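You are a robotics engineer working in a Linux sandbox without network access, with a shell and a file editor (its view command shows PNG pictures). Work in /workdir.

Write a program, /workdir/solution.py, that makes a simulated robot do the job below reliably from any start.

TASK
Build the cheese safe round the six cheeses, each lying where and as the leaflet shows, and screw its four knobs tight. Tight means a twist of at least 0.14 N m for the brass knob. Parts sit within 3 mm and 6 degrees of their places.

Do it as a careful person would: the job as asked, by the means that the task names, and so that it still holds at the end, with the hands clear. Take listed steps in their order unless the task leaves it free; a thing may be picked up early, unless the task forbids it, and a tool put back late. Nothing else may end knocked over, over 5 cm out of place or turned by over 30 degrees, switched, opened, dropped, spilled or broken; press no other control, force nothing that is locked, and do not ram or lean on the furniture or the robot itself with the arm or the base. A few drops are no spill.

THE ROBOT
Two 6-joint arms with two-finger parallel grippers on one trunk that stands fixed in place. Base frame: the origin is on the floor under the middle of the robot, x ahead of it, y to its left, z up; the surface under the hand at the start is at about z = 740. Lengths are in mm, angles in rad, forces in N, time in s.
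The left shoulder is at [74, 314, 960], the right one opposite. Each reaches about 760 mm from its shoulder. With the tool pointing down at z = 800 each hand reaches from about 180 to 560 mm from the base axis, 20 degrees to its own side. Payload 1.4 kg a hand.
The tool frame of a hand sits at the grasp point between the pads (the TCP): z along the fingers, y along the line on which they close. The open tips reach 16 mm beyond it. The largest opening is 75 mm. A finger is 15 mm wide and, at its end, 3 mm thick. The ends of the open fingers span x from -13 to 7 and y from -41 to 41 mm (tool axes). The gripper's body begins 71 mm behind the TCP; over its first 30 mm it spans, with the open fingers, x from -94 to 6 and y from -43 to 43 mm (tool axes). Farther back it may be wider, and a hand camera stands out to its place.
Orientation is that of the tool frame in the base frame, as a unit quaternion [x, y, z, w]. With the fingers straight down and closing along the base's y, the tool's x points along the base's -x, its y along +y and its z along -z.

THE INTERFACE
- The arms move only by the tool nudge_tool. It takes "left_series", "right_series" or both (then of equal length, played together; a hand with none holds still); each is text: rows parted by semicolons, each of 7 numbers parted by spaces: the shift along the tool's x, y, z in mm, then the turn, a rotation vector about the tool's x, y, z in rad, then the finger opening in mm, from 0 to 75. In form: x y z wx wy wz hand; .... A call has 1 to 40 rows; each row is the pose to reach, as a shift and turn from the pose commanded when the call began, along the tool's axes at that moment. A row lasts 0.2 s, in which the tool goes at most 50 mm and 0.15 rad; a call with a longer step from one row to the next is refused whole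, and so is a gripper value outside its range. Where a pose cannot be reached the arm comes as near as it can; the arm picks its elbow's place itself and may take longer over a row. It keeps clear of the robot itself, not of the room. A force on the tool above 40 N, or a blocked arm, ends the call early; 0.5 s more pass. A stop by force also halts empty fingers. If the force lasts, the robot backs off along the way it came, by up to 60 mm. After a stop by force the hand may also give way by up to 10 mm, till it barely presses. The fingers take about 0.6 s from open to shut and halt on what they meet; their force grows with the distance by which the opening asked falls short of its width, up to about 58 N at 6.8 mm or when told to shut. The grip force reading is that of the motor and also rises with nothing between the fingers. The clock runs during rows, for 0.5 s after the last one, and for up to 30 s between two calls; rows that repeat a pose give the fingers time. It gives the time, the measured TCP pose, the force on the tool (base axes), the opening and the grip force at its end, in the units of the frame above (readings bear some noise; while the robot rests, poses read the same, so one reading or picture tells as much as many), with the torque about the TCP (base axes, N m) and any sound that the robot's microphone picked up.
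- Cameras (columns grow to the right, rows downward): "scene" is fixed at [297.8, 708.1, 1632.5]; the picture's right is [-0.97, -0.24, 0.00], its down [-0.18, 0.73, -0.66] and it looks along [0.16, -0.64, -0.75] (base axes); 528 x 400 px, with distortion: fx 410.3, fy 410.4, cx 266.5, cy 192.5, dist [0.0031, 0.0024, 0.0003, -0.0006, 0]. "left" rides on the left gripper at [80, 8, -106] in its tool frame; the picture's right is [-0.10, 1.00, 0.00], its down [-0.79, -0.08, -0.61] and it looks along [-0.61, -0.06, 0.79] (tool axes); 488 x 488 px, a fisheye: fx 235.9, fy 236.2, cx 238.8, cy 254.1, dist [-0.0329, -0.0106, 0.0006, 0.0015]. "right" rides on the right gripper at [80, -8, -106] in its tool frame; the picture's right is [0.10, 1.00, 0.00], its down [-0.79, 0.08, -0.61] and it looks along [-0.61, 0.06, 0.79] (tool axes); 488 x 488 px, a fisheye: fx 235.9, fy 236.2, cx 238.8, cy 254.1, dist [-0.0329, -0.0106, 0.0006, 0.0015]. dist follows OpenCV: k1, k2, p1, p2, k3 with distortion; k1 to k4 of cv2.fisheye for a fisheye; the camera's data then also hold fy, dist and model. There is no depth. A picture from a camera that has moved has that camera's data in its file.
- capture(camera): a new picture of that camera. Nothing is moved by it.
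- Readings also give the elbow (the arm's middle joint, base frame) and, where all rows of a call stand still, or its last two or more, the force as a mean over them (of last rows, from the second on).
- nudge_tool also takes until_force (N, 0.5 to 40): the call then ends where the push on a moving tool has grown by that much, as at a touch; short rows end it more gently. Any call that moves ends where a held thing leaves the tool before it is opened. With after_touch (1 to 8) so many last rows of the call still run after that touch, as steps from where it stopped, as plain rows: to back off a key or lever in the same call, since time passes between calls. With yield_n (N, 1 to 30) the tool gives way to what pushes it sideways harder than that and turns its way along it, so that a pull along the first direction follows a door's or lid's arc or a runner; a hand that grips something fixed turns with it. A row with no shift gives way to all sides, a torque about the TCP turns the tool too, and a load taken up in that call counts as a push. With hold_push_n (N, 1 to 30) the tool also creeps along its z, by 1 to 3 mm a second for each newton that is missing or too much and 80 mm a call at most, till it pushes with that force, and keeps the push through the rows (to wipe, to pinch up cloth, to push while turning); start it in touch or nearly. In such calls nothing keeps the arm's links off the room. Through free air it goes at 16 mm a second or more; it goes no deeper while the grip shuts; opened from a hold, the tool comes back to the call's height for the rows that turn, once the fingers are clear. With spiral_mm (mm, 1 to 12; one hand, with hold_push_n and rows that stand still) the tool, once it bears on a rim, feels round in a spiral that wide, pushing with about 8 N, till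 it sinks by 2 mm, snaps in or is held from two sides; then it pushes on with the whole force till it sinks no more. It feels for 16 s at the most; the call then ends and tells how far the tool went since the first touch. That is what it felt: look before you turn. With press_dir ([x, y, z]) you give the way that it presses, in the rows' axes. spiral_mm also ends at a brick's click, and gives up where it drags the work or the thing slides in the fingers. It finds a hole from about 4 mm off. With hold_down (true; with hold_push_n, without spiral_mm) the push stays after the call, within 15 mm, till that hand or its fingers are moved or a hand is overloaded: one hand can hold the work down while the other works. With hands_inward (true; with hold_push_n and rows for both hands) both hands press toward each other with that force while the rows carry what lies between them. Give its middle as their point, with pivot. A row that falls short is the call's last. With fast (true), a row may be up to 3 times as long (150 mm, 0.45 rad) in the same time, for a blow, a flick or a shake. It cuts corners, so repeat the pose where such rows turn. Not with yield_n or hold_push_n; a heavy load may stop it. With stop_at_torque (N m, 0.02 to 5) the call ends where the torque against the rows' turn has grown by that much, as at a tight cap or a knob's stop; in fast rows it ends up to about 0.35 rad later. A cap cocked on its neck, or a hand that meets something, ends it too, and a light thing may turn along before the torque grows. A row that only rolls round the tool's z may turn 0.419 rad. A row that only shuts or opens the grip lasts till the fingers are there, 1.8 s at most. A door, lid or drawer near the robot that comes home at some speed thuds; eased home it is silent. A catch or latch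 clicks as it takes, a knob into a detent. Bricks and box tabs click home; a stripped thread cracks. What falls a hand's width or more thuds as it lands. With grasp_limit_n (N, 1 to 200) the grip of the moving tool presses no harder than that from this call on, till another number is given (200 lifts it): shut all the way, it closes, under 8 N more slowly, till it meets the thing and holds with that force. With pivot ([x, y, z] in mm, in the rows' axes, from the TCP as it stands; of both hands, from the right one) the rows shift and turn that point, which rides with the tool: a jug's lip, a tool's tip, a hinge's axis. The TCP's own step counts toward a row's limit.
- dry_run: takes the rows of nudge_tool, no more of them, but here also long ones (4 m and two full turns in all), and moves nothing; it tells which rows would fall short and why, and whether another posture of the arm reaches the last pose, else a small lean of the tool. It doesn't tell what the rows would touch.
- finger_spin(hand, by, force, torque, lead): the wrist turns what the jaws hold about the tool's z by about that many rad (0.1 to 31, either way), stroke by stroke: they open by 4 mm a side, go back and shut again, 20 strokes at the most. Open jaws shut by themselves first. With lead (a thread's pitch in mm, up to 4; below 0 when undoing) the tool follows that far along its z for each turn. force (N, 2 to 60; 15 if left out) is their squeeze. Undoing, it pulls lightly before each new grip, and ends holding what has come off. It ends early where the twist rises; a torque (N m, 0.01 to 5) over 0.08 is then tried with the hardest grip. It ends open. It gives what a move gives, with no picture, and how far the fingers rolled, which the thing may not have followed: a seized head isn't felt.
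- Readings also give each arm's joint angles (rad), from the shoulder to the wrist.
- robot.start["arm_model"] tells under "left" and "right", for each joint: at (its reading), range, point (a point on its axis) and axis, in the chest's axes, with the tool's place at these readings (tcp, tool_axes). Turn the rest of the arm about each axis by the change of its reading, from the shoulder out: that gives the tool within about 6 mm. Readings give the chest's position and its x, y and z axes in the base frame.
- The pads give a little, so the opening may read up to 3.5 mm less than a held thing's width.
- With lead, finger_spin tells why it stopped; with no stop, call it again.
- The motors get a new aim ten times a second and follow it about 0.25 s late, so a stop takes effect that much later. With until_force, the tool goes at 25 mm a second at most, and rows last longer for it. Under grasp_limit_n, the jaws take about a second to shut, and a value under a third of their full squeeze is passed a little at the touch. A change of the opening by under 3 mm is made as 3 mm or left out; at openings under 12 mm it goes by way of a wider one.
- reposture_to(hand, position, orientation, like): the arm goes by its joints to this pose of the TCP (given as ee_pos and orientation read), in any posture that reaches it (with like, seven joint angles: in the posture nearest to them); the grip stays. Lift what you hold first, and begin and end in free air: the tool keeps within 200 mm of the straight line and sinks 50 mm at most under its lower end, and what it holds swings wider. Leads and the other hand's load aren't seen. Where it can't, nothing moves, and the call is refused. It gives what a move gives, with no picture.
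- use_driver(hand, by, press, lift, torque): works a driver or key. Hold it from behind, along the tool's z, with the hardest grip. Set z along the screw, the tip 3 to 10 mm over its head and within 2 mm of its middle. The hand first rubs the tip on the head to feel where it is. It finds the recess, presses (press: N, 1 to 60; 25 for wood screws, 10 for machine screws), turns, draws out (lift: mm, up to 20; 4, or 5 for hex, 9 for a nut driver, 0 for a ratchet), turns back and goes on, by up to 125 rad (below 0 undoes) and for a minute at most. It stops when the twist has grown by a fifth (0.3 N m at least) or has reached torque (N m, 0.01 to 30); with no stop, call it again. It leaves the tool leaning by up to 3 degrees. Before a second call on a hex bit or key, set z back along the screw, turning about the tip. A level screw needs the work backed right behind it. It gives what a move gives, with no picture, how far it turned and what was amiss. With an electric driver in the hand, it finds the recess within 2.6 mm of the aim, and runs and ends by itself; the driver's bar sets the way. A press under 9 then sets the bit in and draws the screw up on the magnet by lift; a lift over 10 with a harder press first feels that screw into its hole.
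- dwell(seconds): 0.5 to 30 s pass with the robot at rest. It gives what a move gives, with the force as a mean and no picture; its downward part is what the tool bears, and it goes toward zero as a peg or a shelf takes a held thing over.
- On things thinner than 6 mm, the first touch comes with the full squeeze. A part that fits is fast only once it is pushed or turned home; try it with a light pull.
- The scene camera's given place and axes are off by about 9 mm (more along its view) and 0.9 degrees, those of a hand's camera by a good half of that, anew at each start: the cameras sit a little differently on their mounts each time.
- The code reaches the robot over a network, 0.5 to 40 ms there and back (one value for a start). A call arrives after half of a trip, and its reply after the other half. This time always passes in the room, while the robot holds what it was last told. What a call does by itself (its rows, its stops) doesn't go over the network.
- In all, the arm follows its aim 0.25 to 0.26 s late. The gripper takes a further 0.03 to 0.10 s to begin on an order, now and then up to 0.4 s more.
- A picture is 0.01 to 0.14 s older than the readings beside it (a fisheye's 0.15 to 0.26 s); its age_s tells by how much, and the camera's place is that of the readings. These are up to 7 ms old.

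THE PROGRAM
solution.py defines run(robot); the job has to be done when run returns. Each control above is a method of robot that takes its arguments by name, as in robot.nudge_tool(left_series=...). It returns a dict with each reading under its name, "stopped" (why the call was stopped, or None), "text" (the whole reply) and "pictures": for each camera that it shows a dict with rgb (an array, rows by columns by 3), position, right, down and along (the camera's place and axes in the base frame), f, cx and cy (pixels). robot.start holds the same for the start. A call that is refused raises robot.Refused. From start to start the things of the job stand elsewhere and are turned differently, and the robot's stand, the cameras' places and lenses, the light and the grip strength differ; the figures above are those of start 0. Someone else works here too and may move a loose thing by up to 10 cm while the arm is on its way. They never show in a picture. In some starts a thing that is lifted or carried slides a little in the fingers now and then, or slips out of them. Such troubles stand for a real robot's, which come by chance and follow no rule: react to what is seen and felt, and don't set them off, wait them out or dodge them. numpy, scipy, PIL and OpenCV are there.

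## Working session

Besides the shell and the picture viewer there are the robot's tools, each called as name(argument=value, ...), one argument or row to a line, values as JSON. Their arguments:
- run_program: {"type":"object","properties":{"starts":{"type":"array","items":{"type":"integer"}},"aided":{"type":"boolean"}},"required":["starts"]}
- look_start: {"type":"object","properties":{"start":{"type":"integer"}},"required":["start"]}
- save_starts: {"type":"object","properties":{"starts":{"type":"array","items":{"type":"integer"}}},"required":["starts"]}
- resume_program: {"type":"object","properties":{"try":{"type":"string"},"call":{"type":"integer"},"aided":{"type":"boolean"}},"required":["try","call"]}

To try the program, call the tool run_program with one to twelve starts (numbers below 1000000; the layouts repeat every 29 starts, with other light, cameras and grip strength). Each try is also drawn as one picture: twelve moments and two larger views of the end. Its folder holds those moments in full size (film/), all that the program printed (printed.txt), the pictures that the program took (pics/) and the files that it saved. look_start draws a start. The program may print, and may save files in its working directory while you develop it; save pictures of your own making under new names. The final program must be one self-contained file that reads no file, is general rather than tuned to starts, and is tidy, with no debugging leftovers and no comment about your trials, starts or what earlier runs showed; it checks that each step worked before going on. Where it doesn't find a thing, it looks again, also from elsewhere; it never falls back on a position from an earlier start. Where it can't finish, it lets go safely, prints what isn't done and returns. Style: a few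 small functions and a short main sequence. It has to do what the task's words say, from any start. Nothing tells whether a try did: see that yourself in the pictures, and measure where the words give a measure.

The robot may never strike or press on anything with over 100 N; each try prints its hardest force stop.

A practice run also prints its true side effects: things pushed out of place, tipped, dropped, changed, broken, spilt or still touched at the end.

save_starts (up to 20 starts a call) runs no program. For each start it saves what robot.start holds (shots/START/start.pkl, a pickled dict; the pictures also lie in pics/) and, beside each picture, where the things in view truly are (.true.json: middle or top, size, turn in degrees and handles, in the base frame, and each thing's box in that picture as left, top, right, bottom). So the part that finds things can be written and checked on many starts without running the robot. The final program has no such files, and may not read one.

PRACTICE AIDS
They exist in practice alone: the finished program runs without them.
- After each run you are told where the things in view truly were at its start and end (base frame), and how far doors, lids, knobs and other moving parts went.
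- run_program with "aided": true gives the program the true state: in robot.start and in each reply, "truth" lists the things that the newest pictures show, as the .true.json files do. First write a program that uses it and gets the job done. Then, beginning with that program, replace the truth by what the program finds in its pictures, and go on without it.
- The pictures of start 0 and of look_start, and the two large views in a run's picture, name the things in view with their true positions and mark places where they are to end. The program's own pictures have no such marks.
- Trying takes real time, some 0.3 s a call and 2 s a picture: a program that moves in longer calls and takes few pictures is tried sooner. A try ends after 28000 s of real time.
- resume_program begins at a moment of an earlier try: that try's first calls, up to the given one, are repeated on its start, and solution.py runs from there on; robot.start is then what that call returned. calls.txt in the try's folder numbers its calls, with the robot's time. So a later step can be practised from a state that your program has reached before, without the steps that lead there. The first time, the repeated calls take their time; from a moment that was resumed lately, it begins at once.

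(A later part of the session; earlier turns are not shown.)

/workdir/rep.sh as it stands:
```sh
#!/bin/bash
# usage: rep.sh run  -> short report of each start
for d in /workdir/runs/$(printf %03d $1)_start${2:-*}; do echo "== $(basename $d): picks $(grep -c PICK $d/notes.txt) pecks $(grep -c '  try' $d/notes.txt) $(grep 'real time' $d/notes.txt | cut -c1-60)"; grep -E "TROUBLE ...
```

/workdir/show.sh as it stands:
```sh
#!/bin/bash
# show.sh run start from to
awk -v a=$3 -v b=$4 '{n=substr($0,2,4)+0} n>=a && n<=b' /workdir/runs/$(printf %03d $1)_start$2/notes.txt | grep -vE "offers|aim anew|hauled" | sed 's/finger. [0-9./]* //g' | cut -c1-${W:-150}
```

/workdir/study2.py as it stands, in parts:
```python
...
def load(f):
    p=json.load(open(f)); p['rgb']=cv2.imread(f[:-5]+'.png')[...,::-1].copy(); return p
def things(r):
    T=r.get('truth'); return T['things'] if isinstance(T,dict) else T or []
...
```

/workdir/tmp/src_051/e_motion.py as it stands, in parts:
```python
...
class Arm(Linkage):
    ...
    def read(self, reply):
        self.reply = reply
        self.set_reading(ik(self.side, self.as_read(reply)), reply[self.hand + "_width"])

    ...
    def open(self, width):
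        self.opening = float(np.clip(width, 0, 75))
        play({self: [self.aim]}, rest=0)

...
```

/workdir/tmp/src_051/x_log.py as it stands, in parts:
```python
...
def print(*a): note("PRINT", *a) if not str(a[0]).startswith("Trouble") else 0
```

View /workdir/tmp/m.png

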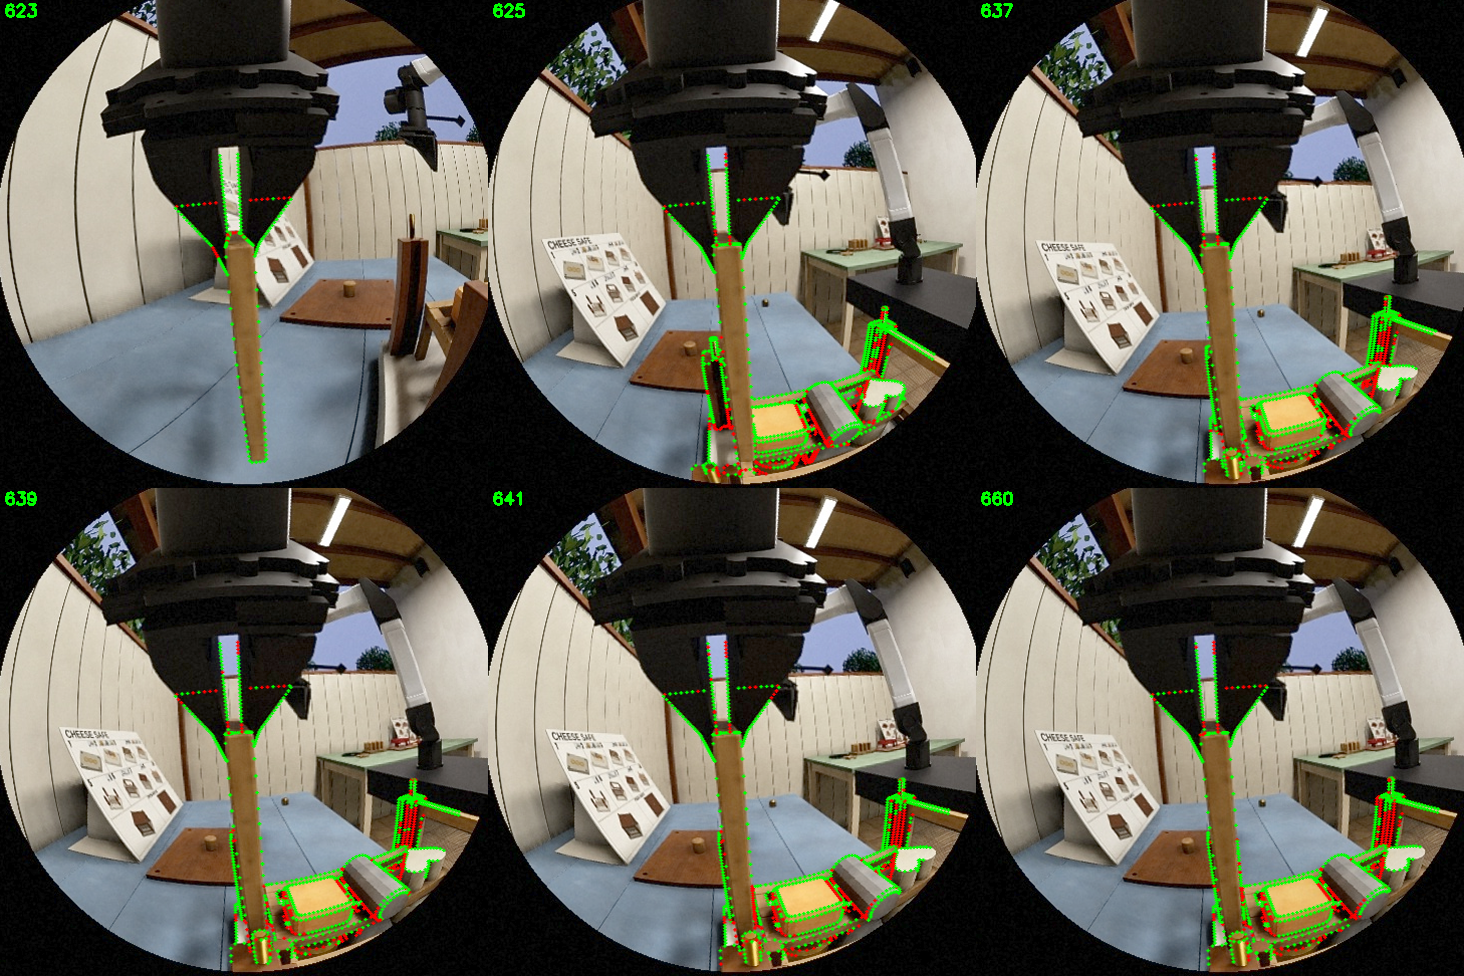

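```bash
cd /workdir && export OMP_NUM_THREADS=1 && cat > tmp/sl.py <<'E'
import re,sys,glob,numpy as np,pickle
sys.path.insert(0,'/workdir')
import study2
from scipy.spatial.transform import Rotation
np.set_printoptions(precision=1,suppress=True,linewidth=170)
vec=lambda s:[np.array(x.split(),float) for x in re.findall(r'\[([-\d. e]+)\]',s)]
tot=0
for run in sys.argv[2:]:
  for f in sorted(glob.glob('runs/%03d_start*/notes.txt'%int(run))):
    N=open(f).read().split('\n'); kind=None
    try: L={r['n']:r for r in pickle.load(open(f[:-9]+'log.pkl','rb'))}
    except Exception: continue
    def rel(n):
        m=n
        while hand+'_orientation' not in L[m]: m-=1
        p=np.array(L[m][hand+'_ee_pos']); M=Rotation.from_quat(L[m][hand+'_orientation']).as_matrix()
        T=[t for t in study2.things(L[n]) if kind in t['name']]
        if not T: return None
        t=min(T,key=lambda t:np.linalg.norm(p-t['centre'])); d=t['centre']-p; u=M[:2,0]/np.linalg.norm(M[:2,0])
        return np.array([d[:2]@u,d[2],np.ptp(t['foot_top_z'])]) if np.linalg.norm(d)<110 else None
    for i,l in enumerate(N):
        b=l[12:].strip()
        if b.startswith('PICK'): kind=b.split()[1]; hand=b.split()[3]; tilt=float(b.split()[-1]); sees=[]; held=False; up=float(b.split('->')[0].split()[-1])<8
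        if kind not in sys.argv[1].split(',') or not up: continue
        if b.startswith('grip'): held=True
        if held and b.startswith('see') and b.split()[3]==kind: sees.append((int(l[1:5]),b.split()[4],(re.findall(r'WIDE\d+ \S+',b)+[''])[0],rel(int(l[1:5]))))
        if b.startswith('in hand'): ih=vec(b)[0][[0,2,4]]
        if b.startswith('over') and len(sees)>=2:
            tot+=1; a,c=sees[0],sees[-1]; ov=vec(b)[0][[0,2,4]]
            d=c[3]-a[3] if a[3] is not None and c[3] is not None else np.zeros(3)
            if a[2] or c[2] or abs(d[1])>4 or abs(d[2])>3: print(f[5:-10].replace('start',''),c[0],kind[0],round(tilt),'|',a[1],a[2],ih,a[3],'|',c[1],c[2],ov,'d',d)
            kind=None
print(tot)
E
python tmp/sl.py short,long 44 48 50 51 53 | cut -c1-170; python tmp/sl.py post 48 50 51 53 | cut -c1-170
```

```text
044_10 356 l 40 | 0.75/124  [-0.2  2.3 -0.1] [ -8.9 -56.3 110. ] | 0.76/124 WIDE1 0.66 [0.9 3.2 0. ] d [ 9.8 -6.8 -2. ]
044_10 379 l 50 | 0.77/106  [ 3.   1.6 -0.7] [-10.7 -57.1 108. ] | 0.64/106  [ 1.   3.3 -0.1] d [10.4  5.3  2. ]
044_11 540 s 30 | 0.75/111  [-0.9  0.2 -0. ] [ -7.9 -47.9 109. ] | 0.70/111  [ -2.4 127.    0.3] d [-0. -5.  1.]
044_11 641 l 10 | 0.62/88  [-1.   0.9  1.9] [ -4.3 -52.6 108. ] | 0.59/91  [  3.4 127.9  -1.5] d [ 6.7 -0.2  8. ]
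044_2 509 s 50 | 0.73/100  [-0.8 -0.8 -1.1] [ -4.1 -51.2 108. ] | 0.78/104  [  4.5 125.   -1.5] d [0.8 1.7 4. ]
044_4 553 s 60 | 0.76/31  [-0.5  0.8  0.6] [ 29.  -65.7 109. ] | 0.80/30  [  1.2 124.9   0.1] d [-14.6   6.5  -1. ]
044_4 652 l 40 | 0.70/130  [-1.3 -1.1  1. ] [ -5.4 -48.  108. ] | 0.71/116 WIDE3 0.59 [ -0.1 125.2  -0.3] d [ 2.1 -2.5  2. ]
044_6 591 s 50 | 0.74/91  [-1.   1.   1.7] [ -1.8 -47.5 108. ] | 0.79/93  [ -2.1 126.7  -0.5] d [ -6.7 -11.2   5. ]
044_9 627 l 50 | 0.78/139  [-0.5 -1.   0.2] [ -3.2 -50.  109. ] | 0.82/128  [ -2.5 123.    0.5] d [ 0.1 -5.6  0. ]
044_9 680 l 50 | 0.80/111  [ 0.  -1.7  0.4] [  2.2 -64.2 109. ] | 0.80/96  [ -3.3 124.4   0.1] d [-4.  13.4 -1. ]
048_12 750 s 50 | 0.84/94  [-1.6  0.1  0.2] [ -9.3 -51.6 108. ] | 0.76/93  [ -2.7 126.6  -0.1] d [5.  5.4 1. ]
048_13 721 s 40 | 0.72/100  [-1.3  1.   0.1] [ -3.1 -67.3 109. ] | 0.67/100  [ 1.2  4.5 -0. ] d [ 14.2 -16.2   0. ]
048_13 777 l 50 | 0.73/128 WIDE1 0.60 [-3.8  0.8 -0.2] [ -7.1 -65.7 109. ] | 0.76/123  [ -2.7 127.    0.3] d [ 24.5 -10.8   1. ]
048_13 845 l 60 | 0.74/103  [-3.8  2.  -0.3] [-11.4 -69.3 109. ] | 0.67/103  [  0.9 126.8   0. ] d [22.  -7.4  2. ]
048_14 581 s 50 | 0.78/44 WIDE3 0.58 [-1.3 -2.4 -0.6] [ -2.1 -53.1 109. ] | 0.88/44  [  1.7 124.7  -0.5] d [1.1 7.7 1. ]
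048_14 764 l 20 | 0.72/112  [-1.2  2.1 -0.9] [ -1.4 -49.8 108. ] | 0.66/125  [ -4.9 125.6   0.1] d [ 2.8 -7.4  2. ]
048_15 503 s 30 | 0.72/105  [ 0.9 -0.4  2.4] [ -5.6 -47.3 109. ] | 0.69/105  [  2.6 129.4  -1.3] d [0.2 0.2 6. ]
048_15 536 s 40 | 0.72/107 WIDE3 0.61 [-3.7  1.1  0.3] [ -5.  -45.8 109. ] | 0.72/107  [ -3.1 125.6   0.1] d [ 2.6 -4.  -1. ]
048_16 656 l 30 | 0.79/128  [2.6 0.9 1.2] [ -3.1 -52.  108. ] | 0.70/119  [ -1.5 124.   -0.1] d [-1.2 -5.7  3. ]
048_18 671 s 40 | 0.77/99  [-0.5  1.3 -0. ] [ -6.3 -52.2 109. ] | 0.72/102 WIDE2 0.61 [  0.1 123.1  -1.1] d [-0.4  0.   2. ]
048_19 713 s 50 | 0.74/92  [-0.2  3.7  0.9] [ -5.8 -52.4 109. ] | 0.72/74  [  4.8 128.7  -0.8] d [-0.5  5.   0. ]
048_19 789 l 30 | 0.70/106  [0.2 1.2 0.2] [ -2.2 -48.3 109. ] | 0.73/115  [ -1.4 122.9   0.3] d [-0.8 -4.2  0. ]
048_19 853 l 50 | 0.84/37  [-2.3 -0.3 -0.4] [ -3.3 -46.8 109. ] | 0.83/37  [ -0.8 125.2  -0. ] d [-3.4 -7.8  1. ]
048_22 679 l 20 | 0.76/124  [ 0.1 -1.4  0.4] [ -0.2 -53.1 109. ] | 0.71/110  [  2.7 125.2   0.3] d [-1.7  4.7 -1. ]
048_24 647 s 30 | 0.74/100  [0.9 1.4 3.2] [ -9.  -52.7 110. ] | 0.64/99  [ -1.  119.9   0.7] d [0.2 4.7 2. ]
050_0 649 s 40 | 0.68/108  [-0.7  0.8  0.1] [ -5.7 -48.3 109. ] | 0.73/108  [ -1.3 125.9   0.3] d [ 3.1  6.8 -1. ]
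050_0 723 l 60 | 0.79/102  [-0.8  1.   0.1] [ -7.2 -41.1 110. ] | 0.71/88  [ -4.8 127.3   0.4] d [-6.9 -6.8 -2. ]
050_20 531 s 40 | 0.62/104  [ 0.5 -2.4  0.8] [ -3.9 -56.5 109. ] | 0.68/106 WIDE3 0.39 [  4.4 128.1  -1.1] d [-3.7  0.1  1. ]
050_22 485 s 30 | 0.69/78  [ 3.3  3.8 -3.5] [ -4. -63. 108.] | 0.80/81 WIDE2 0.66 [ -8.8 116.3   4.1] d [ 3.7 -0.1  9. ]
050_25 493 s 40 | 0.65/94  [-1.7  1.7 -0.5] [ -3.6 -41.3 109. ] | 0.58/94  [ -2.6 126.3   0.2] d [ -3.1 -17.5   0. ]
050_25 596 l 40 | 0.81/114  [ 1.1  0.7 -0.1] [-11.2 -55.9 108. ] | 0.59/113 WIDE3 0.45 [ -3.  123.    3.1] d [13.1  4.   9. ]
050_26 601 s 50 | 0.78/99  [-1.7 -0.6  0.1] [-11.7 -48.2 109. ] | 0.73/98  [  1.6 128.8  -0. ] d [ 12.1 -10.8  -1. ]
050_28 656 l 50 | 0.79/111  [-1.6 -1.2  0.1] [ -9.2 -52.1 109. ] | 0.80/131  [  0.2 125.9  -0.2] d [5.5 4.9 0. ]
050_28 763 l 60 | 0.77/99  [ 1.4 -0.5  1. ] [-10.5 -50.8 110. ] | 0.79/85  [ -0.2 126.5   0.5] d [6.5 5.9 1. ]
050_32 742 l 40 | 0.60/91  [-1.   0.6  0. ] [-11.1 -45.1 109. ] | 0.62/114 WIDE5 0.46 [-16.1 126.   11.2] d [-9.   1.6 33. ]
051_119 584 s 50 | 0.60/123  [ 0.6 -0.3 -0.7] [ -8.4 -53.4 108. ] | 0.77/123 WIDE2 0.64 [  0.  125.8   0.9] d [-1.1 -0.6  2. ]
051_119 681 l 50 | 0.78/137 WIDE1 0.67 [-1.6  0.3 -0.2] [ -6.9 -55.9 109. ] | 0.66/124  [ -1.6 126.2   0. ] d [ 4.2  0.9 -1. ]
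051_121 563 s 20 | 0.78/98  [ 0.8 -1.5  0.1] [ -3.3 -48.6 108. ] | 0.78/107 WIDE9 0.52 [ -6.  118.2   3.3] d [  2.  -10.2   8. ]
051_121 680 l 40 | 0.79/132  [1.6 0.2 0.4] [ -6.  -51.8 109. ] | 0.61/132 WIDE5 0.37 [  2.5 121.1   0.2] d [ 3.5 -5.3 -1. ]
051_121 717 l 50 | 0.81/128 WIDE8 0.64 [-8.6 -1.9 -4.8] [-10.4 -48.  109. ] | 0.70/126 WIDE8 0.49 [  3.3 126.4  -0. ] d [ 8.7  2.3 16. ]
051_132 606 l 40 | 0.73/145  [-1.6  1.9 -0.1] [ -6.8 -49.9 109. ] | 0.65/134  [ -4.  125.4   0.3] d [-2.  -6.5  0. ]
051_133 744 l 40 | 0.65/141  [-1.9  0.9  0.6] [ -8.8 -50.8 109. ] | 0.65/138 WIDE3 0.52 [ -1.6 126.2   0.1] d [1.4 0.7 1. ]
051_139 747 l 50 | 0.72/136  [-0.7 -0.4 -0.2] [-13.1 -53.9 109. ] | 0.75/131 WIDE1 0.60 [  0.8 127.2  -0. ] d [ 4.1 -0.8 -1. ]
051_139 882 l 60 | 0.73/111  [-1.1  0.5  0.1] [-11.5 -58.9 109. ] | 0.74/96  [ -1.3 123.9   0.9] d [5.3 7.8 1. ]
051_140 565 s 40 | 0.65/124  [-2.   0.6  0.2] [ -9.  -50.5 109. ] | 0.73/124 WIDE5 0.45 [  0.2 118.3   0.5] d [2.5 3.2 1. ]
051_140 642 l 60 | 0.79/104  [0.1 0.6 2.1] [-13.  -51.6 110. ] | 0.79/94 WIDE2 0.61 [  0.6 126.8  -1.9] d [1.5 3.4 3. ]
051_141 551 s 40 | 0.67/119  [ 0.1 -0.9 -0. ] [-10. -54. 108.] | 0.76/124  [  3.5 123.3  -0.2] d [ 5.1 -5.8  1. ]
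051_141 650 l 40 | 0.74/150  [1.4 2.2 0.1] [-12.6 -57.4 108. ] | 0.72/136  [  2.6 123.4  -0.3] d [15.2  6.6  1. ]
051_141 686 l 40 | 0.72/149  [-0.1  0.6  0.3] [-13.1 -56.9 109. ] | 0.70/149  [  4.2 124.   -0.7] d [17.3  4.7  0. ]
051_142 562 s 20 | 0.66/113  [-0.3  1.1 -0.9] [ -4.7 -51.3 109. ] | 0.75/119  [  3.1 125.3  -1.1] d [17.5 -5.3  2. ]
051_142 597 s 40 | 0.76/118  [-1.5  0.4 -0.1] [-10.8 -49.5 108. ] | 0.63/116  [  2.1 124.5   0. ] d [14.7 -8.4  1. ]
051_142 771 l 40 | 0.73/138  [0.5 3.  0.2] [-12.  -53.9 110. ] | 0.66/136 WIDE1 0.41 [  2.9 118.7  -0.3] d [ -1.5 -11.3   0. ]
051_143 573 s 50 | 0.69/108  [-0.1  1.   0.4] [ -8.9 -45.2 109. ] | 0.68/105  [  2.2 125.5  -0.4] d [ 5.8  5.6 -1. ]
051_143 648 l 50 | 0.77/145  [ 1.9 -0.7  0.4] [ -4.2 -49.  110. ] | 0.80/145  [ -2.2 124.5   0.4] d [ 2.  -4.6 -2. ]
051_143 704 l 40 | 0.71/147  [-0.4  1.1  0.2] [ -2.7 -50.3 110. ] | 0.76/135  [ -1.7 125.8   0.4] d [ 0.5 -5.2 -2. ]
051_144 636 l 50 | 0.81/144  [-1.3  1.8  0.1] [ -9.8 -52.9 111. ] | 0.75/156 WIDE8 0.51 [ -4.2 123.2   2.9] d [1.4 2.1 7. ]
051_144 673 l 60 | 0.78/109  [0.2 0.6 0.6] [-11.4 -51.3 110. ] | 0.80/97 WIDE1 0.55 [ -6.7 122.5   2.3] d [4.2 0.3 6. ]
053_146 625 s 50 | 0.68/105  [-2.4  2.5  0.2] [ -6.9 -54.9 109. ] | 0.79/99 WIDE8 0.67 [ -9.8 122.7   4.8] d [ 2.3  0.4 -1. ]
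053_149 500 s 50 | 0.77/117 WIDE9 0.48 [ 3.4 -2.   4.3] [  9.1 -64.1 109. ] | 0.75/92 WIDE8 0.64 [ -3.  127.9   0.5] d [-19.3   5.9   9. ]
053_154 714 s 30 | 0.79/118  [-2.   0.9  0.1] [  4.6 -59.3 108. ] | 0.70/117  [ -1.9 127.4  -0. ] d [-6.8  6.3  1. ]
053_154 785 l 50 | 0.81/137  [-0.4 -0.3  0.3] [ -3.7 -50.8 110. ] | 0.78/129  [ -3.9 123.1   0.8] d [ 1.8 -4.9  0. ]
053_154 853 l 50 | 0.81/135  [-0.5 -1.   0.4] [  0.  -64.6 110. ] | 0.67/124  [ -3.2 123.8  -0.1] d [-4.3 14.3 -1. ]
053_156 600 s 30 | 0.73/121  [-0.2  0.4 -0.3] [ -8.3 -50.2 108. ] | 0.73/121  [ -0.1 127.   -0.1] d [ 0.4 -5.   1. ]
053_157 780 l 50 | 0.80/131  [-1.6 -0.1 -0.7] [ -7.7 -51.7 110. ] | 0.69/133 WIDE8 0.46 [  3.8 115.    1.2] d [0.5 4.1 5. ]
053_157 850 l 50 | 0.73/117  [0.9 1.7 0.5] [ -9.  -52.1 111. ] | 0.60/120  [ -1.9 120.9   0.9] d [ 3.2  6.4 -3. ]
053_158 864 l 50 | 0.71/129  [-1.   1.5 -0. ] [ -8.7 -67.6 109. ] | 0.70/125  [ -1.1 127.    0. ] d [ 23.9 -10.6  -1. ]
053_158 900 l 60 | 0.72/122  [5.8 2.6 5.9] [-13.5 -68.9 110. ] | 0.57/123 WIDE2 0.46 [  0.5 123.2   3.5] d [15.3 -5.3 16. ]
209
048_12 623 p 20 | 0.60/98  [-1.9  1.1 -0.8] [ -5.5 -30.1 148. ] | 0.56/126  [-21.4  31.    1. ] d [ 0.3 -4.6  0. ]
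048_13 592 p 30 | 0.47/124  [-0.9  0.7  0.5] [ -3.9 -53.1 147. ] | 0.60/124  [-15.6  28.7   0.2] d [29.8 -4.6  1. ]
048_13 624 p 20 | 0.61/131  [-0.1  0.6  0.9] [  5.8 -43.3 147. ] | 0.56/132  [-13.3  31.4   0.1] d [-10.8  -4.8   0. ]
048_13 654 p 20 | 0.66/130  [-1.1  0.3  0.5] [ -8.3 -41.1 147. ] | 0.66/126  [-17.6  29.8   0.6] d [31.3 -6.9  0. ]
048_14 489 p 30 | 0.61/123 WIDE10 0.44 [21.3 11.2  0.3] [ -2.2 -58.2 147. ] | 0.66/128  [-17.   30.4   0.5] d [0.3 6.6 1. ]
048_15 377 p 40 | 0.54/103  [-2.2  1.7 -1.3] [ -1.8 -35.7 148. ] | 0.59/116  [-16.7  30.8   0.3] d [-5.5  6.3  0. ]
048_15 441 p 20 | 0.56/128  [-0.4  0.1 -0.4] [ -1.1 -31.1 147. ] | 0.60/128  [-1.4 33.2  0.2] d [-0.4 -6.4  0. ]
048_16 456 p 30 | 0.49/86  [ 0.3 -0.5  2. ] [ -4.1 -30.  147. ] | 0.63/128  [-18.6  28.8   0.9] d [ 6.6 -6.4  1. ]
048_16 520 p 20 | 0.61/130  [-0.5  1.3  0.5] [ -1.8 -34.4 147. ] | 0.61/130  [-2.8 26.9  0.1] d [ 8.7 -4.8  0. ]
048_18 493 p 30 | 0.63/127  [-1.4  1.6  0.9] [ -4.9 -31.7 147. ] | 0.59/126  [-14.7  30.3   0.4] d [ 2.4 -5.6  0. ]
048_19 514 p 30 | 0.48/81 WIDE6 0.34 [-7.2 -0.5  5.2] [ -3.5 -34.6 148. ] | 0.52/121  [-13.5  28.9  -1.4] d [-6.4  1.2  2. ]
048_19 591 p 30 | 0.55/125  [-1.1  1.1 -0.5] [ -2.2 -28.1 148. ] | 0.56/125  [ 0.3 29.5 -0.3] d [-0.6 -4.6  0. ]
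048_19 645 p 20 | 0.62/118 WIDE9 0.43 [16.4 19.9  4.5] [ -8.8 -64.9 148. ] | 0.66/121 WIDE3 0.49 [ 1.  19.5 -3.5] d [-3.8 -4.8  1. ]
048_22 437 p 30 | 0.57/127  [-0.8  0.4  0.6] [ -2.2 -36.2 148. ] | 0.62/125 WIDE4 0.51 [-16.2  25.5   0.1] d [-1.1  3.3 -1. ]
048_22 497 p 30 | 0.62/127  [-1.1  1.3  1.1] [ -3.  -29.4 147. ] | 0.57/127  [-19.6  31.6   0.3] d [-4.5 -6.   1. ]
048_24 613 p 20 | 0.68/129 WIDE8 0.50 [14.3  8.5  0.5] [ -1.1 -47.7 147. ] | 0.68/129  [-18.8  26.4   0.6] d [ 2.1 -1.3  1. ]
050_0 410 p 60 | 0.68/102  [-1.4  0.9  0.5] [ -4.2 -16.6 148. ] | 0.68/102  [-1.9 30.5 -0.5] d [ 3.6 -4.9 -1. ]
050_0 442 p 30 | 0.51/124  [-1.5  0.  -0.9] [ -3. -25. 147.] | 0.63/124  [-14.2  32.4  -0.2] d [-10.7  -5.9   1. ]
050_20 409 p 40 | 0.58/113  [-1.5  1.3  0. ] [ -4.5 -41.2 147. ] | 0.51/115  [-16.   30.1   0.2] d [-4.6  6.6  1. ]
050_20 468 p 30 | 0.54/129  [-1.9 -0.5 -0.8] [ -3. -31. 147.] | 0.52/129  [-12.6  30.7  -0.4] d [-1.3 -4.5  1. ]
050_22 357 p 30 | 0.59/127  [-1.3  0.1  0.8] [ -2.3 -36.5 148. ] | 0.59/124  [-15.6  30.8   0.1] d [-0.9  7.7 -1. ]
050_22 420 p 20 | 0.66/128  [-0.4  0.1  0.4] [ -0.9 -29.3 147. ] | 0.57/128  [-18.1  31.1   0.1] d [-4.5 -7.9  0. ]
050_23 440 p 30 | 0.58/89 WIDE4 0.48 [-1.4  3.2  9.1] [ -7.  -33.3 148. ] | 0.51/125  [-16.3  31.7   2.1] d [-2.3 -0.2  1. ]
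050_25 374 p 40 | 0.61/108  [-0.2  2.1 -0.3] [  7.3 -43.4 148. ] | 0.63/117  [-16.   30.1   0.5] d [-8.  6. -1.]
050_26 474 p 45 | 0.60/97  [ 0.8  0.2 -0.1] [  6.4 -47.7 148. ] | 0.57/97  [-25.7  22.    1.1] d [-5.9 14.2  0. ]
050_26 540 p 20 | 0.54/100  [-1.2  0.5  0.3] [ -1.  -34.5 148. ] | 0.61/129 WIDE7 0.50 [-5.1 25.5 -0. ] d [-11.9 -10.9   0. ]
050_26 569 p 20 | 0.66/128  [ 0.  -0.6 -0.5] [ -3.  -34.4 147. ] | 0.63/127  [-18.8  29.6   0.6] d [13.8 -4.8  0. ]
050_27 382 p 30 | 0.50/128  [-1.1  1.1 -1.2] [ -6.9 -29.9 147. ] | 0.48/129  [-17.2  31.1   0.4] d [4.8 4.6 0. ]
050_27 473 p 20 | 0.62/128 WIDE7 0.48 [ 8.9  6.  -4.1] [ -1.5 -46.7 147. ] | 0.57/128  [ 0.7  3.1 -0.2] d [-0.2 -1.2  2. ]
050_28 439 p 45 | 0.64/101  [-0.   0.3 -0.2] [ -6.3 -32.6 147. ] | 0.71/101  [-1.9 27.5 -0.3] d [-1.  -5.2  0. ]
050_28 533 p 20 | 0.68/126  [-0.8  0.2  0.1] [ -2.1 -31.8 148. ] | 0.66/125 WIDE1 0.56 [-13.7  26.9  -1.6] d [-0.2 -1.3  0. ]
050_32 399 p 45 | 0.60/117  [-2.   0.2 -0.5] [ -7.6 -32.6 147. ] | 0.64/103  [-1.4 25.9  0. ] d [-0.7 -5.   1. ]
050_32 431 p 30 | 0.55/124  [-1.2  0.2  0.3] [ -3.3 -34.  148. ] | 0.64/124  [-11.5  30.    0.1] d [ 6.2 -4.3  0. ]
051_116 466 p 60 | 0.69/101  [-1.7  1.8  0.3] [ -4.8 -16.3 148. ] | 0.72/101  [-2.7 29.6 -0.2] d [ 3.9 -4.4  0. ]
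051_116 508 p 30 | 0.59/120  [-1.   0.9  0.7] [ -2.2 -25.1 148. ] | 0.69/120  [-14.8  28.9   0.4] d [-9.8 -6.9  0. ]
051_116 540 p 30 | 0.74/122  [-0.9  0.5  0.9] [ -7.  -28.4 147. ] | 0.67/121  [-12.8  29.9  -0.4] d [5.2 4.2 1. ]
051_121 530 p 20 | 0.76/123 WIDE9 0.39 [18.8  8.2 -3.1] [ -0.1 -51.3 148. ] | 0.76/121  [-17.4  31.3   0.4] d [ 5.6  0.4 -1. ]
051_132 438 p 20 | 0.72/125  [-1.   0.3  0.3] [ -2.3 -32.6 147. ] | 0.64/121  [-3.6 30.5 -0. ] d [-4.5 -6.4  0. ]
051_136 457 p 40 | 0.69/111  [-1.1  0.2 -0.2] [ -4.9 -40.1 148. ] | 0.62/111  [-16.1  31.6   0.3] d [-4.7  7.8 -1. ]
051_136 541 p 30 | 0.71/119  [-1.4 -0.5  0.4] [ -2.6 -31.8 148. ] | 0.67/121  [-12.8  29.9  -0.7] d [-1.4 -5.5  0. ]
051_139 488 p 45 | 0.58/101  [-0.9  0.6 -0.4] [ -6.7 -32.8 148. ] | 0.70/101  [-19.   33.    0.1] d [ 1.7 -5.7 -1. ]
051_140 475 p 20 | 0.62/125  [0.9 2.7 0.1] [ -2.2 -31.9 147. ] | 0.71/118 WIDE3 0.48 [-14.3  26.7  -1.7] d [-0.1 -3.4  1. ]
051_141 426 p 40 | 0.64/104  [-0.4  0.4 -0.3] [  6.7 -43.9 147. ] | 0.64/112  [-17.1  31.4   0.5] d [-7.3  6.6  0. ]
051_141 459 p 20 | 0.63/125  [-0.9  0.  -0.1] [ -0.7 -33.4 148. ] | 0.63/125  [-5.6 28.1  0.2] d [10.6 -4.8  0. ]
051_142 438 p 40 | 0.63/112  [-1.5  0.6 -0.1] [  6.6 -45.1 147. ] | 0.63/112  [-18.5  31.3   1. ] d [-6.3 13.1  1. ]
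051_142 468 p 20 | 0.64/90  [-0.8 -0.2  1. ] [ -1.2 -33.2 147. ] | 0.66/126  [-15.2  29.6   0. ] d [-3.4 -4.4  1. ]
051_142 499 p 10 | 0.74/103  [-0.8  0.   0.1] [  2.  -33.9 147. ] | 0.73/122  [-2.1 30.2 -0. ] d [-13.8  -5.4   0. ]
051_143 418 p 30 | 0.71/119  [-0.5  0.6  0.9] [ -5.  -30.4 148. ] | 0.70/119  [-17.1  31.    0.3] d [ 2.8  4.2 -1. ]
051_143 482 p 20 | 0.68/95  [-1.4  1.1  0.1] [ -3.1 -31.  147. ] | 0.62/120  [-22.5  29.8   0.1] d [ 5.7 -5.6  0. ]
051_143 540 p 20 | 0.68/130 WIDE10 0.41 [12.3 11.2  0.2] [  1.8 -48.5 147. ] | 0.72/128  [-14.   29.6   0.1] d [-6.   3.6  0. ]
051_144 418 p 45 | 0.65/101  [-1.7  1.3 -0.1] [ -6.5 -32.1 148. ] | 0.70/101  [-1.2 26.7 -0.4] d [-2.5 -5.6 -1. ]
051_144 484 p 20 | 0.60/126  [-0.8  0.9  0.3] [ -2.9 -33.3 147. ] | 0.69/126 WIDE4 0.46 [-17.1  28.1   0.5] d [ 1.9 -5.3  0. ]
053_146 374 p 40 | 0.72/115  [-0.7  0.3  0.1] [ -4.3 -31.2 148. ] | 0.64/115  [-13.2  28.7   0. ] d [ 2.8  4.7 -1. ]
053_146 436 p 20 | 0.65/122  [-0.6  0.8  0.5] [ -4.3 -32.6 147. ] | 0.63/122  [-1.5 30.1  0.1] d [ 9.  -5.4  0. ]
053_147 422 p 30 | 0.68/102 WIDE1 0.47 [-3.  -0.4 -0.1] [  0.9 -38.1 147. ] | 0.71/107  [-17.   32.8   0.4] d [-6.3  8.8  0. ]
053_147 455 p 40 | 0.69/111  [-1.5  1.3 -0.3] [ -5.9 -29.6 147. ] | 0.70/110  [-5.  34.1 -0.3] d [ 2.8 -7.3  0. ]
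053_149 375 p 30 | 0.67/122  [-0.1  0.4  0.8] [ 13.3 -44.4 147. ] | 0.66/124  [-15.1  32.1  -0.4] d [-12.6   8.5   0. ]
053_149 405 p 30 | 0.65/122  [-1.9  0.5  0.1] [ 11.9 -44.5 147. ] | 0.74/118  [-17.   31.1   0.4] d [-19.3   7.4   0. ]
053_151 385 p 45 | 0.68/96  [-0.6  0.6 -0.4] [  7.3 -48.5 148. ] | 0.67/96  [-16.8  30.9   0.7] d [-12.4  12.9  -1. ]
053_151 413 p 30 | 0.58/119  [-1.7  0.2  0.4] [ -0.8 -34.9 147. ] | 0.63/119  [-13.6  29.    0.2] d [13.2 -4.7  0. ]
053_152 517 p 10 | 0.75/125  [0.6 0.1 0.6] [  0.7 -31.2 147. ] | 0.77/116 WIDE8 0.56 [-16.9  29.6  -0.9] d [-2.5 -2.   1. ]
053_154 566 p 10 | 0.71/124  [-1.5  1.3  0.6] [ -3.3 -31.9 147. ] | 0.69/120  [-15.5  29.1   0.2] d [ 4.  -4.3  0. ]
053_155 605 p 20 | 0.68/89 WIDE9 0.45 [7.6 6.8 1.3] [ -3.5 -43.  147. ] | 0.69/124  [-16.5  30.9   0.6] d [ 1.  -3.3  0. ]
053_158 528 p 30 | 0.56/120  [-1.9  1.5  0.8] [ -4.8 -51.9 148. ] | 0.65/120  [-14.9  27.8   0.1] d [29.  -5.2 -1. ]
053_158 558 p 20 | 0.64/126  [-1.5  1.6  0.7] [  4.3 -42.9 147. ] | 0.65/126  [-14.6  31.8   0. ] d [-10.8  -5.2   1. ]
211
```

```bash
cd /workdir && W=130 ./show.sh 53 156 222 258 | grep -v "step\|touch" | cut -c1-130 | head -24; W=130 ./show.sh 53 149 626 645 | grep -v "step\|touch" | cut -c1-130 | head -14;  N=40 W=130 ./rep.sh 53 158 | tail -n +16;  N=40 W=130 ./rep.sh 53 157 | tail -n +16
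```

```text
[ 223   483]   see left 0.81: white 0.85/70  
[ 223   483]   moved [-0.4  0.5 -0.1  0.1 -0.2  0.9]
[ 226   487]   at grasp [ 0.3  0.1 -0.   0.1  0.   0.1] lag [-0.32  0.54 -0.12]
[ 227   489]   grip 45.3 6.5 [0.54 0.32 0.22]
[ 230   492]   see left 0.36: white 0.46/67 WIDE1 0.12 
[ 230   492]   in hand [-3.84  0.    0.22 -0.13 -0.05 -0.17] lag [ 0.63 -0.25  2.95] 45.3 6.4
[ 232   498]   see left 0.53: white 0.56/67  
[ 232   498]   see left 0.82: base 0.90/155 pyramid 0.71/87  
[ 237   504]   see left 0.39: white 0.50/36 WIDE6 0.31 
[ 237   504]   see left 0.80: base 0.88/127 pyramid 0.68/63  
[ 237   504] trouble the white has slid too far in the fingers
[ 241   511]   see left 0.50: white 0.61/46 WIDE3 0.45 
[ 241   511]   see left 0.79: base 0.85/111 pyramid 0.67/39  
[ 241   511] trouble the white has slid too far in the fingers
[ 242   513] TROUBLE the white has slid too far in the fingers
[ 243   514] PUT DOWN white [552. -46. 740.   0.   0. -60.]
[ 248   525]   over [ 0.1 -0.1  2.3 -0.1  0.2  0.1]
[ 249   526]   down [ 0.  -0.3 -0.4 -0.2  0.3 -0.1] lag [ 0.95 -0.49  0.05] tool [ -6.1  -0.3  20.4  -0.  140.2  -0.2]
[ 252   528]   see left 0.66: white 0.69/70  
[ 252   528]   left at [-0.3  0.4  0.1 -0.1  0.  -0.6]
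[ 257   544] CHECKPOINT look257
[ 257   544] SEARCH white [552. -46. 740.]  [553.3 -45.7 738.4   1.1  -0.8 -61.5] 1.3
[ 629  1071]   see left 0.58: long 0.60/104  
[ 629  1071]   see left 0.53: base 0.50/28 shelf 0.63/62 pyramid 0.13/8 white 0.14/23 heart 0.56/62 log 0.52/82 square 0.62/24 pos
[ 629  1071]    -> [  0.4   0.4 108.2   0.4  -0.    0. ] [-0.08  0.72 -2.47]
[ 633  1077]   try 1.3 0.0 [ -1.    2.7 113.    0.1   0.1   0.1]
[ 640  1084]   see left 0.61: long 0.71/105 WIDE2 0.59 
[ 640  1084]   see left 0.52: base 0.49/28 shelf 0.60/63 pyramid 0.10/7 white 0.13/23 heart 0.58/62 log 0.57/68 square 0.66/23 pos
[ 640  1084] trouble the long has slid too far in the fingers
[ 644  1090]   see left 0.68: long 0.70/107  
[ 644  1090]   see left 0.53: base 0.49/24 shelf 0.66/80 white 0.13/25 heart 0.59/63 log 0.63/53 post 0.34/89 short 0.70/53 long 0
[ 644  1090] trouble the long has slid too far in the fingers
[ 645  1092] TROUBLE the long has slid too far in the fingers
[ 753  1600] SEARCH short [600. 183. 800.] close [598.8 185.6 745.8   0.6   0.4 113.4] 0.62
[ 770  1641] trouble the short has slid too far in the fingers
[ 773  1645] trouble the short has slid too far in the fingers
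[ 774  1646] TROUBLE the short has slid too far in the fingers
[ 994  1968] trouble the knob has slid too far in the fingers
[ 998  1974] trouble the knob has slid too far in the fingers
[1000  1978] TROUBLE the knob has slid too far in the fingers
[1015  2008] SEARCH knob [342. 183. 740.]  [343.3 182.3 740.1   0.   -0.   -2.2] 0.02
[1021  2034] SEARCH knob [343. 182. 751.] close [342.5 182.3 740.3   0.    0.   -0.5] 0.01
[1037  2078] trouble something is in the way of the right hand
[1044  2089] trouble something is in the way of the right hand
[1046  2092] TROUBLE something is in the way of the right hand
[1060  2115] SEARCH knob [ 468. -213.  740.]  [ 468.7 -211.3  740.2   -0.     0.     0.5] 0.05
[1066  2135] SEARCH knob [ 469. -211.  751.] close [ 469.1 -212.4  740.2   -0.     0.     0.1] 0.03
[1317  2451] ALL DONE
[ 802  1447] trouble the long sticks on its way down
[ 885  1584] !! stopped in row 5 (right hand): the held thing left the tool
[ 886  1585] TROUBLE stopped in row 5 (right hand): the held thing left the tool
[ 891  1592] SEARCH roof [ 588. -481.  740.]  [ 579.8 -479.4  740.1    0.1    0.1   94.7] 0.12
[ 897  1606] SEARCH roof [ 580. -479.  759.] close [ 579.9 -478.9  740.1    0.1    0.    94.7] 0.12
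[1051  1821] ALL DONE
```

```bash
cd /workdir && sed -n 150,357p src/c_belief.py
```

```text
    def pose(self):
        return self.links()[2]

    def jacobian(self):
        (points, axes, _), (_, load, trims) = self.links(), self.error(self.q)
        J, S = self.foot.jacobian(), motions(points, axes, np.eye(4))
        J[:, self.offset], J[:, self.slack], J[:, self.sag], J[:, self.trim] = S, S, S * load, S @ trims.T
        return J

    def rides_on(self, frame):
        return self is frame


def link_balls(points, axes):
    """Centres and radii of balls that cover an arm from its shoulder to its wrist."""
    upper, fore = np.linspace(points[1], points[2], 6), np.linspace(points[2], points[3], 7)
    return np.vstack([upper, fore, points[4], points[4] + 45 * unit(np.cross(points[4] - points[3], axes[3]))]), 45.0


def tone(rgb):
    """Log brightness, log red over blue, and greenness."""
    r, g, b = np.moveaxis(np.log(rgb + 10), -1, 0)
    return np.stack([np.log(rgb.mean(-1) + 10), r - b, g - (r + b) / 2], -1)


class Picture:
    """A fisheye picture, with the readings of both arms at its time."""

    def __init__(self, data, arm):
        self.arm, self.readings = arm, [(a.q, a.width) for a in arm.belief.arms]
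        self.focal, self.centre = np.array([data["f"], data["fy"]]), np.array([data["cx"] + 1.3, data["cy"] + 0.3])
        self.dist, self.raw = data["dist"], data["rgb"]
        self.rgb = cv2.GaussianBlur(self.raw.astype(np.float32), (0, 0), 0.6)
        tones = tone(self.rgb[20:230:3, 60:430:3]).reshape(-1, 3)
        arm.tints.append(np.percentile(tones[tones[:, 0] >= np.median(tones[:, 0]), 1], 20))
        self.cast = np.array([0, np.median(arm.tints) + 0.29, 0])

    def recall(self):
        """Sets the arms' models as they stood for this picture."""
        for arm, reading in zip(self.arm.belief.arms, self.readings):
            arm.set_reading(*reading)
        return self

    def project(self, X):
        r = np.hypot(X[..., 0], X[..., 1]) + 1e-9
        angle = np.arctan2(r, X[..., 2])
        bent = angle * np.polyval([*self.dist[::-1], 1], np.minimum(angle, 1.5) ** 2)
        return X[..., :2] * (bent / r)[..., None] * self.focal + self.centre

    def shows(self, uv):
        return np.linalg.norm(uv - 243.5, axis=-1) < 233

    def tones(self, rgb):
        return tone(rgb) - self.cast * np.clip((252 - rgb.max(-1, keepdims=True)) / 20, 0, 1)

    def colours(self, uv):
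        return cv2.remap(self.rgb, uv.astype(np.float32), None, cv2.INTER_CUBIC).clip(0, 255)


def cast_rays(picture, rays, owner=None, solid=None):
    """Distance, paint and upward share of the normal of what each ray meets first, its own solid aside."""
    belief, eye = picture.arm.belief, picture.arm.camera.pose()[:3, 3]
    depth = np.where(rays[:, 2] < -0.05, (TABLE - eye[2]) / np.minimum(rays[:, 2], -0.05), 1e4)
    on_table = belief.table[cells(eye + depth[:, None] * rays)]
    paint, upward = np.where(on_table, PAINT["table"], PAINT["vague"]), np.ones(len(rays))
    for body in belief.bodies():
        T = body.pose()
        origin, local = apply(inv(T), eye), rays @ T[:3, :3]
        for k, s in enumerate(body.shape.solids):
            to_centre = s.centre - origin
            near = np.maximum(local @ to_centre, 0) ** 2 > to_centre @ to_centre - s.radius ** 2
            near = np.flatnonzero(near if owner is None else near & ((owner != id(body)) | (solid != k)))
            if len(near):
                t, normal = s.hit(origin, local[near])
                first = (t < depth[near]) & (t > 30 * (body.kind == "palm"))  # the camera looks out of its housing
                near = near[first]
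                depth[near], paint[near], upward[near] = t[first], s.paint, normal[first] @ T[2, :3]
    for arm in belief.arms:
        if arm is not picture.arm:
            centres, radius = link_balls(*arm.links()[:2])
            t = rays @ (centres - eye).T
            t = np.where((t > 0) & (np.sum((centres - eye) ** 2, 1) - t ** 2 < radius ** 2), t, np.inf).min(1)
            paint[t < depth] = PAINT["vague"]
            depth = np.minimum(depth, t)
    return depth, paint, upward


def shade(x):
    """What is added to tones and their spreads so far ahead of the robot, whose shadow may fall there."""
    return np.multiply.outer(np.clip((260 - x) / 50, 0, 1), (-0.7, 0, 0, 0.6, 0.1, 0.04))


def expected(paint, upward, P):
    tones = TONES[paint] + shade(P[:, 0]) * ((P[:, 2] < TABLE + 80) & (paint != PAINT["black"]))[:, None]
    tones[:, 0] -= np.where(paint == PAINT["black"], 0, 0.7 * (1 - np.clip(upward, 0, 1)))
    return tones


def distinct(sides):
    """Whether the tones on the two sides of each edge differ enough to be sure that it shows."""
    return np.linalg.norm((sides[:, 0, :3] - sides[:, 1, :3]) / (0.3, 0.3, 0.15), axis=1) > 1


def visible_edges(picture, bodies, faint=False):
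    """For each body, the edge points in view and the tones expected on their left and right."""
    C, rows = picture.arm.camera.pose(), []
    for body in bodies:
        T, s = body.pose(), body.shape
        to_eye = apply(inv(T), C[:3, 3]) - s.points
        far = np.linalg.norm(to_eye, axis=1)
        left, right = np.sum(s.left * to_eye, 1) / far, np.sum(s.right * to_eye, 1) / far
        use = (np.maximum(left, right) > 0) & (s.crease | (np.minimum(left, right) < 0)) & (far < 750)
        use &= picture.shows(picture.project(apply(inv(C) @ T, s.points))) & (s.paint != PAINT["vague"])
        i = np.flatnonzero(use)
        rows.append((i, np.full(len(i), id(body)), s.solid[i], s.paint[i], s.points[i, 2], -unit(to_eye[i]) @ T[:3, :3].T,
                     far[i], np.column_stack([left[i], right[i]]), np.stack([s.left[i], s.right[i]], 1) @ T[2, :3]))
    index, owner, solid, paint, height, rays, far, facing, upward = map(np.concatenate, zip(*rows))
    depth, behind, behind_up = cast_rays(picture, rays, owner, solid)
    sides = np.stack([expected(np.where(faces, paint, behind), np.where(faces, up, behind_up), C[:3, 3] + (rays.T * far).T)
                      for faces, up in zip(facing.T > 0, upward.T)], 1)
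    shadowed = (owner == id(picture.arm.held)) & (height > POST_HEIGHT - 1)  # the hand darkens the top of a post
    sides[shadowed[:, None] & (facing > 0)] += (-0.7, 0, 0, 0.6, 0.3, 0.06)
    sliver = (facing.min(1) > 0) & (facing.min(1) < 0.12)
    seen = (depth > far - 2.0) & (distinct(sides) | faint) & ~sliver
    seen &= (behind != PAINT["vague"]) | (depth > far + 10) | (facing.min(1) > 0)
    return {b: (index[m], sides[m]) for b in bodies for m in [seen & (owner == id(b))] if m.sum() >= 6}


def edges_in_view(picture, bodies):
    return sum(len(index) for index, _ in visible_edges(picture, bodies).values())


def edge_geometry(picture, body, index):
    """Where edge points fall in the picture, the edges' normals there, and how they shift with a twist of the body."""
    C, T = picture.arm.camera.pose(), body.pose()
    X = apply(T, body.shape.points[index])
    seen = apply(inv(C), X)
    uv = picture.project(seen)
    slope = (picture.project(seen[:, None] + 0.01 * C[:3, :3]) - uv[:, None]) / 0.01
    along = unit(np.einsum("ni,nij->nj", body.shape.along[index] @ T[:3, :3].T, slope))
    normal = along[:, ::-1] * (-1, 1)
    g = np.einsum("nij,nj->ni", slope, normal)
    return uv, normal, np.hstack([g, np.cross(X, g)])


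def search_edges(picture, uv, normal, sides, sigma):
    """The likeliest edge on each normal: its offset in pixels and the belief in it."""
    reach = int(2.5 * sigma.max()) + 2
    steps = np.arange(-2 * reach - 4, 2 * reach + 5) / 2
    profile = picture.colours(uv[:, None] + steps[:, None] * normal[:, None])
    tones, steps = picture.tones(profile), steps[4:-4]
    rise = np.linalg.norm(profile[:, 2:] - profile[:, :-2], axis=2)
    before, here, after = rise[:, 2:-4], rise[:, 3:-3], rise[:, 4:-2]
    offset = steps + 0.25 * np.clip((after - before) / np.maximum(2 * here - before - after, 1e-6), -1, 1)
    offset -= 0.2 * np.tanh(2 * (tones[:, :-8, 0] - tones[:, 8:, 0]))
    strength = (here / (profile[:, 4:-4].mean(2) + 25) / 0.1) ** 2
    misfit = sum(np.minimum((((t - sides[:, k, None, :3]) / sides[:, k, None, 3:]) ** 2).sum(2), 9)
                 for k, t in enumerate((tones[:, :-8], tones[:, 8:])))
    chance = ((here > before) & (here >= after)) * strength / (1 + strength) * np.exp(-misfit / 4)
    chance *= np.exp(-0.5 * (offset / sigma[:, None]) ** 2)
    best = np.arange(len(uv)), chance.argmax(1)
    return offset[best], chance[best] / (chance.sum(1) + 0.04)


def fit(picture, bodies, rounds=7, widest=12.0, jolt=0.0):
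    """Fits the bodies' edges to the picture, updates the belief, and tells how well each body matched (0 to 1)."""
    belief, camera = picture.arm.belief, picture.arm.camera
    prior, scores, cov = belief.mean, {}, belief.cov
    belief.mean = prior + jolt
    for n in range(rounds):
        if n in (0, rounds // 2, rounds - 2):
            edges = visible_edges(picture, bodies, n == rounds - 2)
        H, pull, eye = np.zeros_like(cov), np.zeros_like(prior), camera.jacobian()
        for body, (index, sides) in edges.items():
            uv, normal, J = edge_geometry(picture, body, index)
            A = body.jacobian() - eye
            doubt = np.sqrt(np.maximum(np.sum(J @ (A @ belief.cov @ A.T) * J, 1), 0))
            sigma = np.hypot(0.7, np.minimum(doubt, widest) * max(0, 1 - n / (rounds - 2.0)) ** 2)
            offset, weight = search_edges(picture, uv, normal, sides, sigma)
            telling = distinct(sides) * (1 + 4 * normal[:, 1] ** 2 * (body is picture.arm.held))  # these show a slide
            scores[body] = weight @ telling / max(telling.sum(), 1), distinct(sides).sum()
            weight *= min(1, 25 / (weight.sum() + 1e-6)) / (0.6 * sigma) ** 2
            H += A.T @ (J.T * weight) @ J @ A
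            pull += A.T @ (J.T @ (weight * offset))
        cov = np.linalg.solve(np.eye(len(H)) + belief.cov @ H, belief.cov)
        belief.mean = prior + cov @ (pull + H @ (belief.mean - prior))
    belief.cov = (cov + cov.T) / 2
    return scores


def overall(scores):
    return sum(match * n for match, n in scores) / (sum(n for _, n in scores) + 3)


def best_fit(picture, bodies, tries, enough=0.7):
    """Fits from several starting points, drawn from the belief, till one matches well."""
    belief, rng, results = picture.arm.belief, np.random.default_rng(0), []
    mean, cov = belief.mean, belief.cov
    while len(results) < tries and not (results and results[-1][0] > enough):
        belief.mean, belief.cov = mean, cov
        jolt = rng.multivariate_normal(0 * mean, cov, check_valid="ignore") if results else 0.0
        scores = fit(picture, bodies, 12, 8 if results else 12, jolt)
        results.append((overall(scores.values()), belief.mean, belief.cov))
    match, belief.mean, belief.cov = max(results, key=lambda result: result[0])
    return match
```

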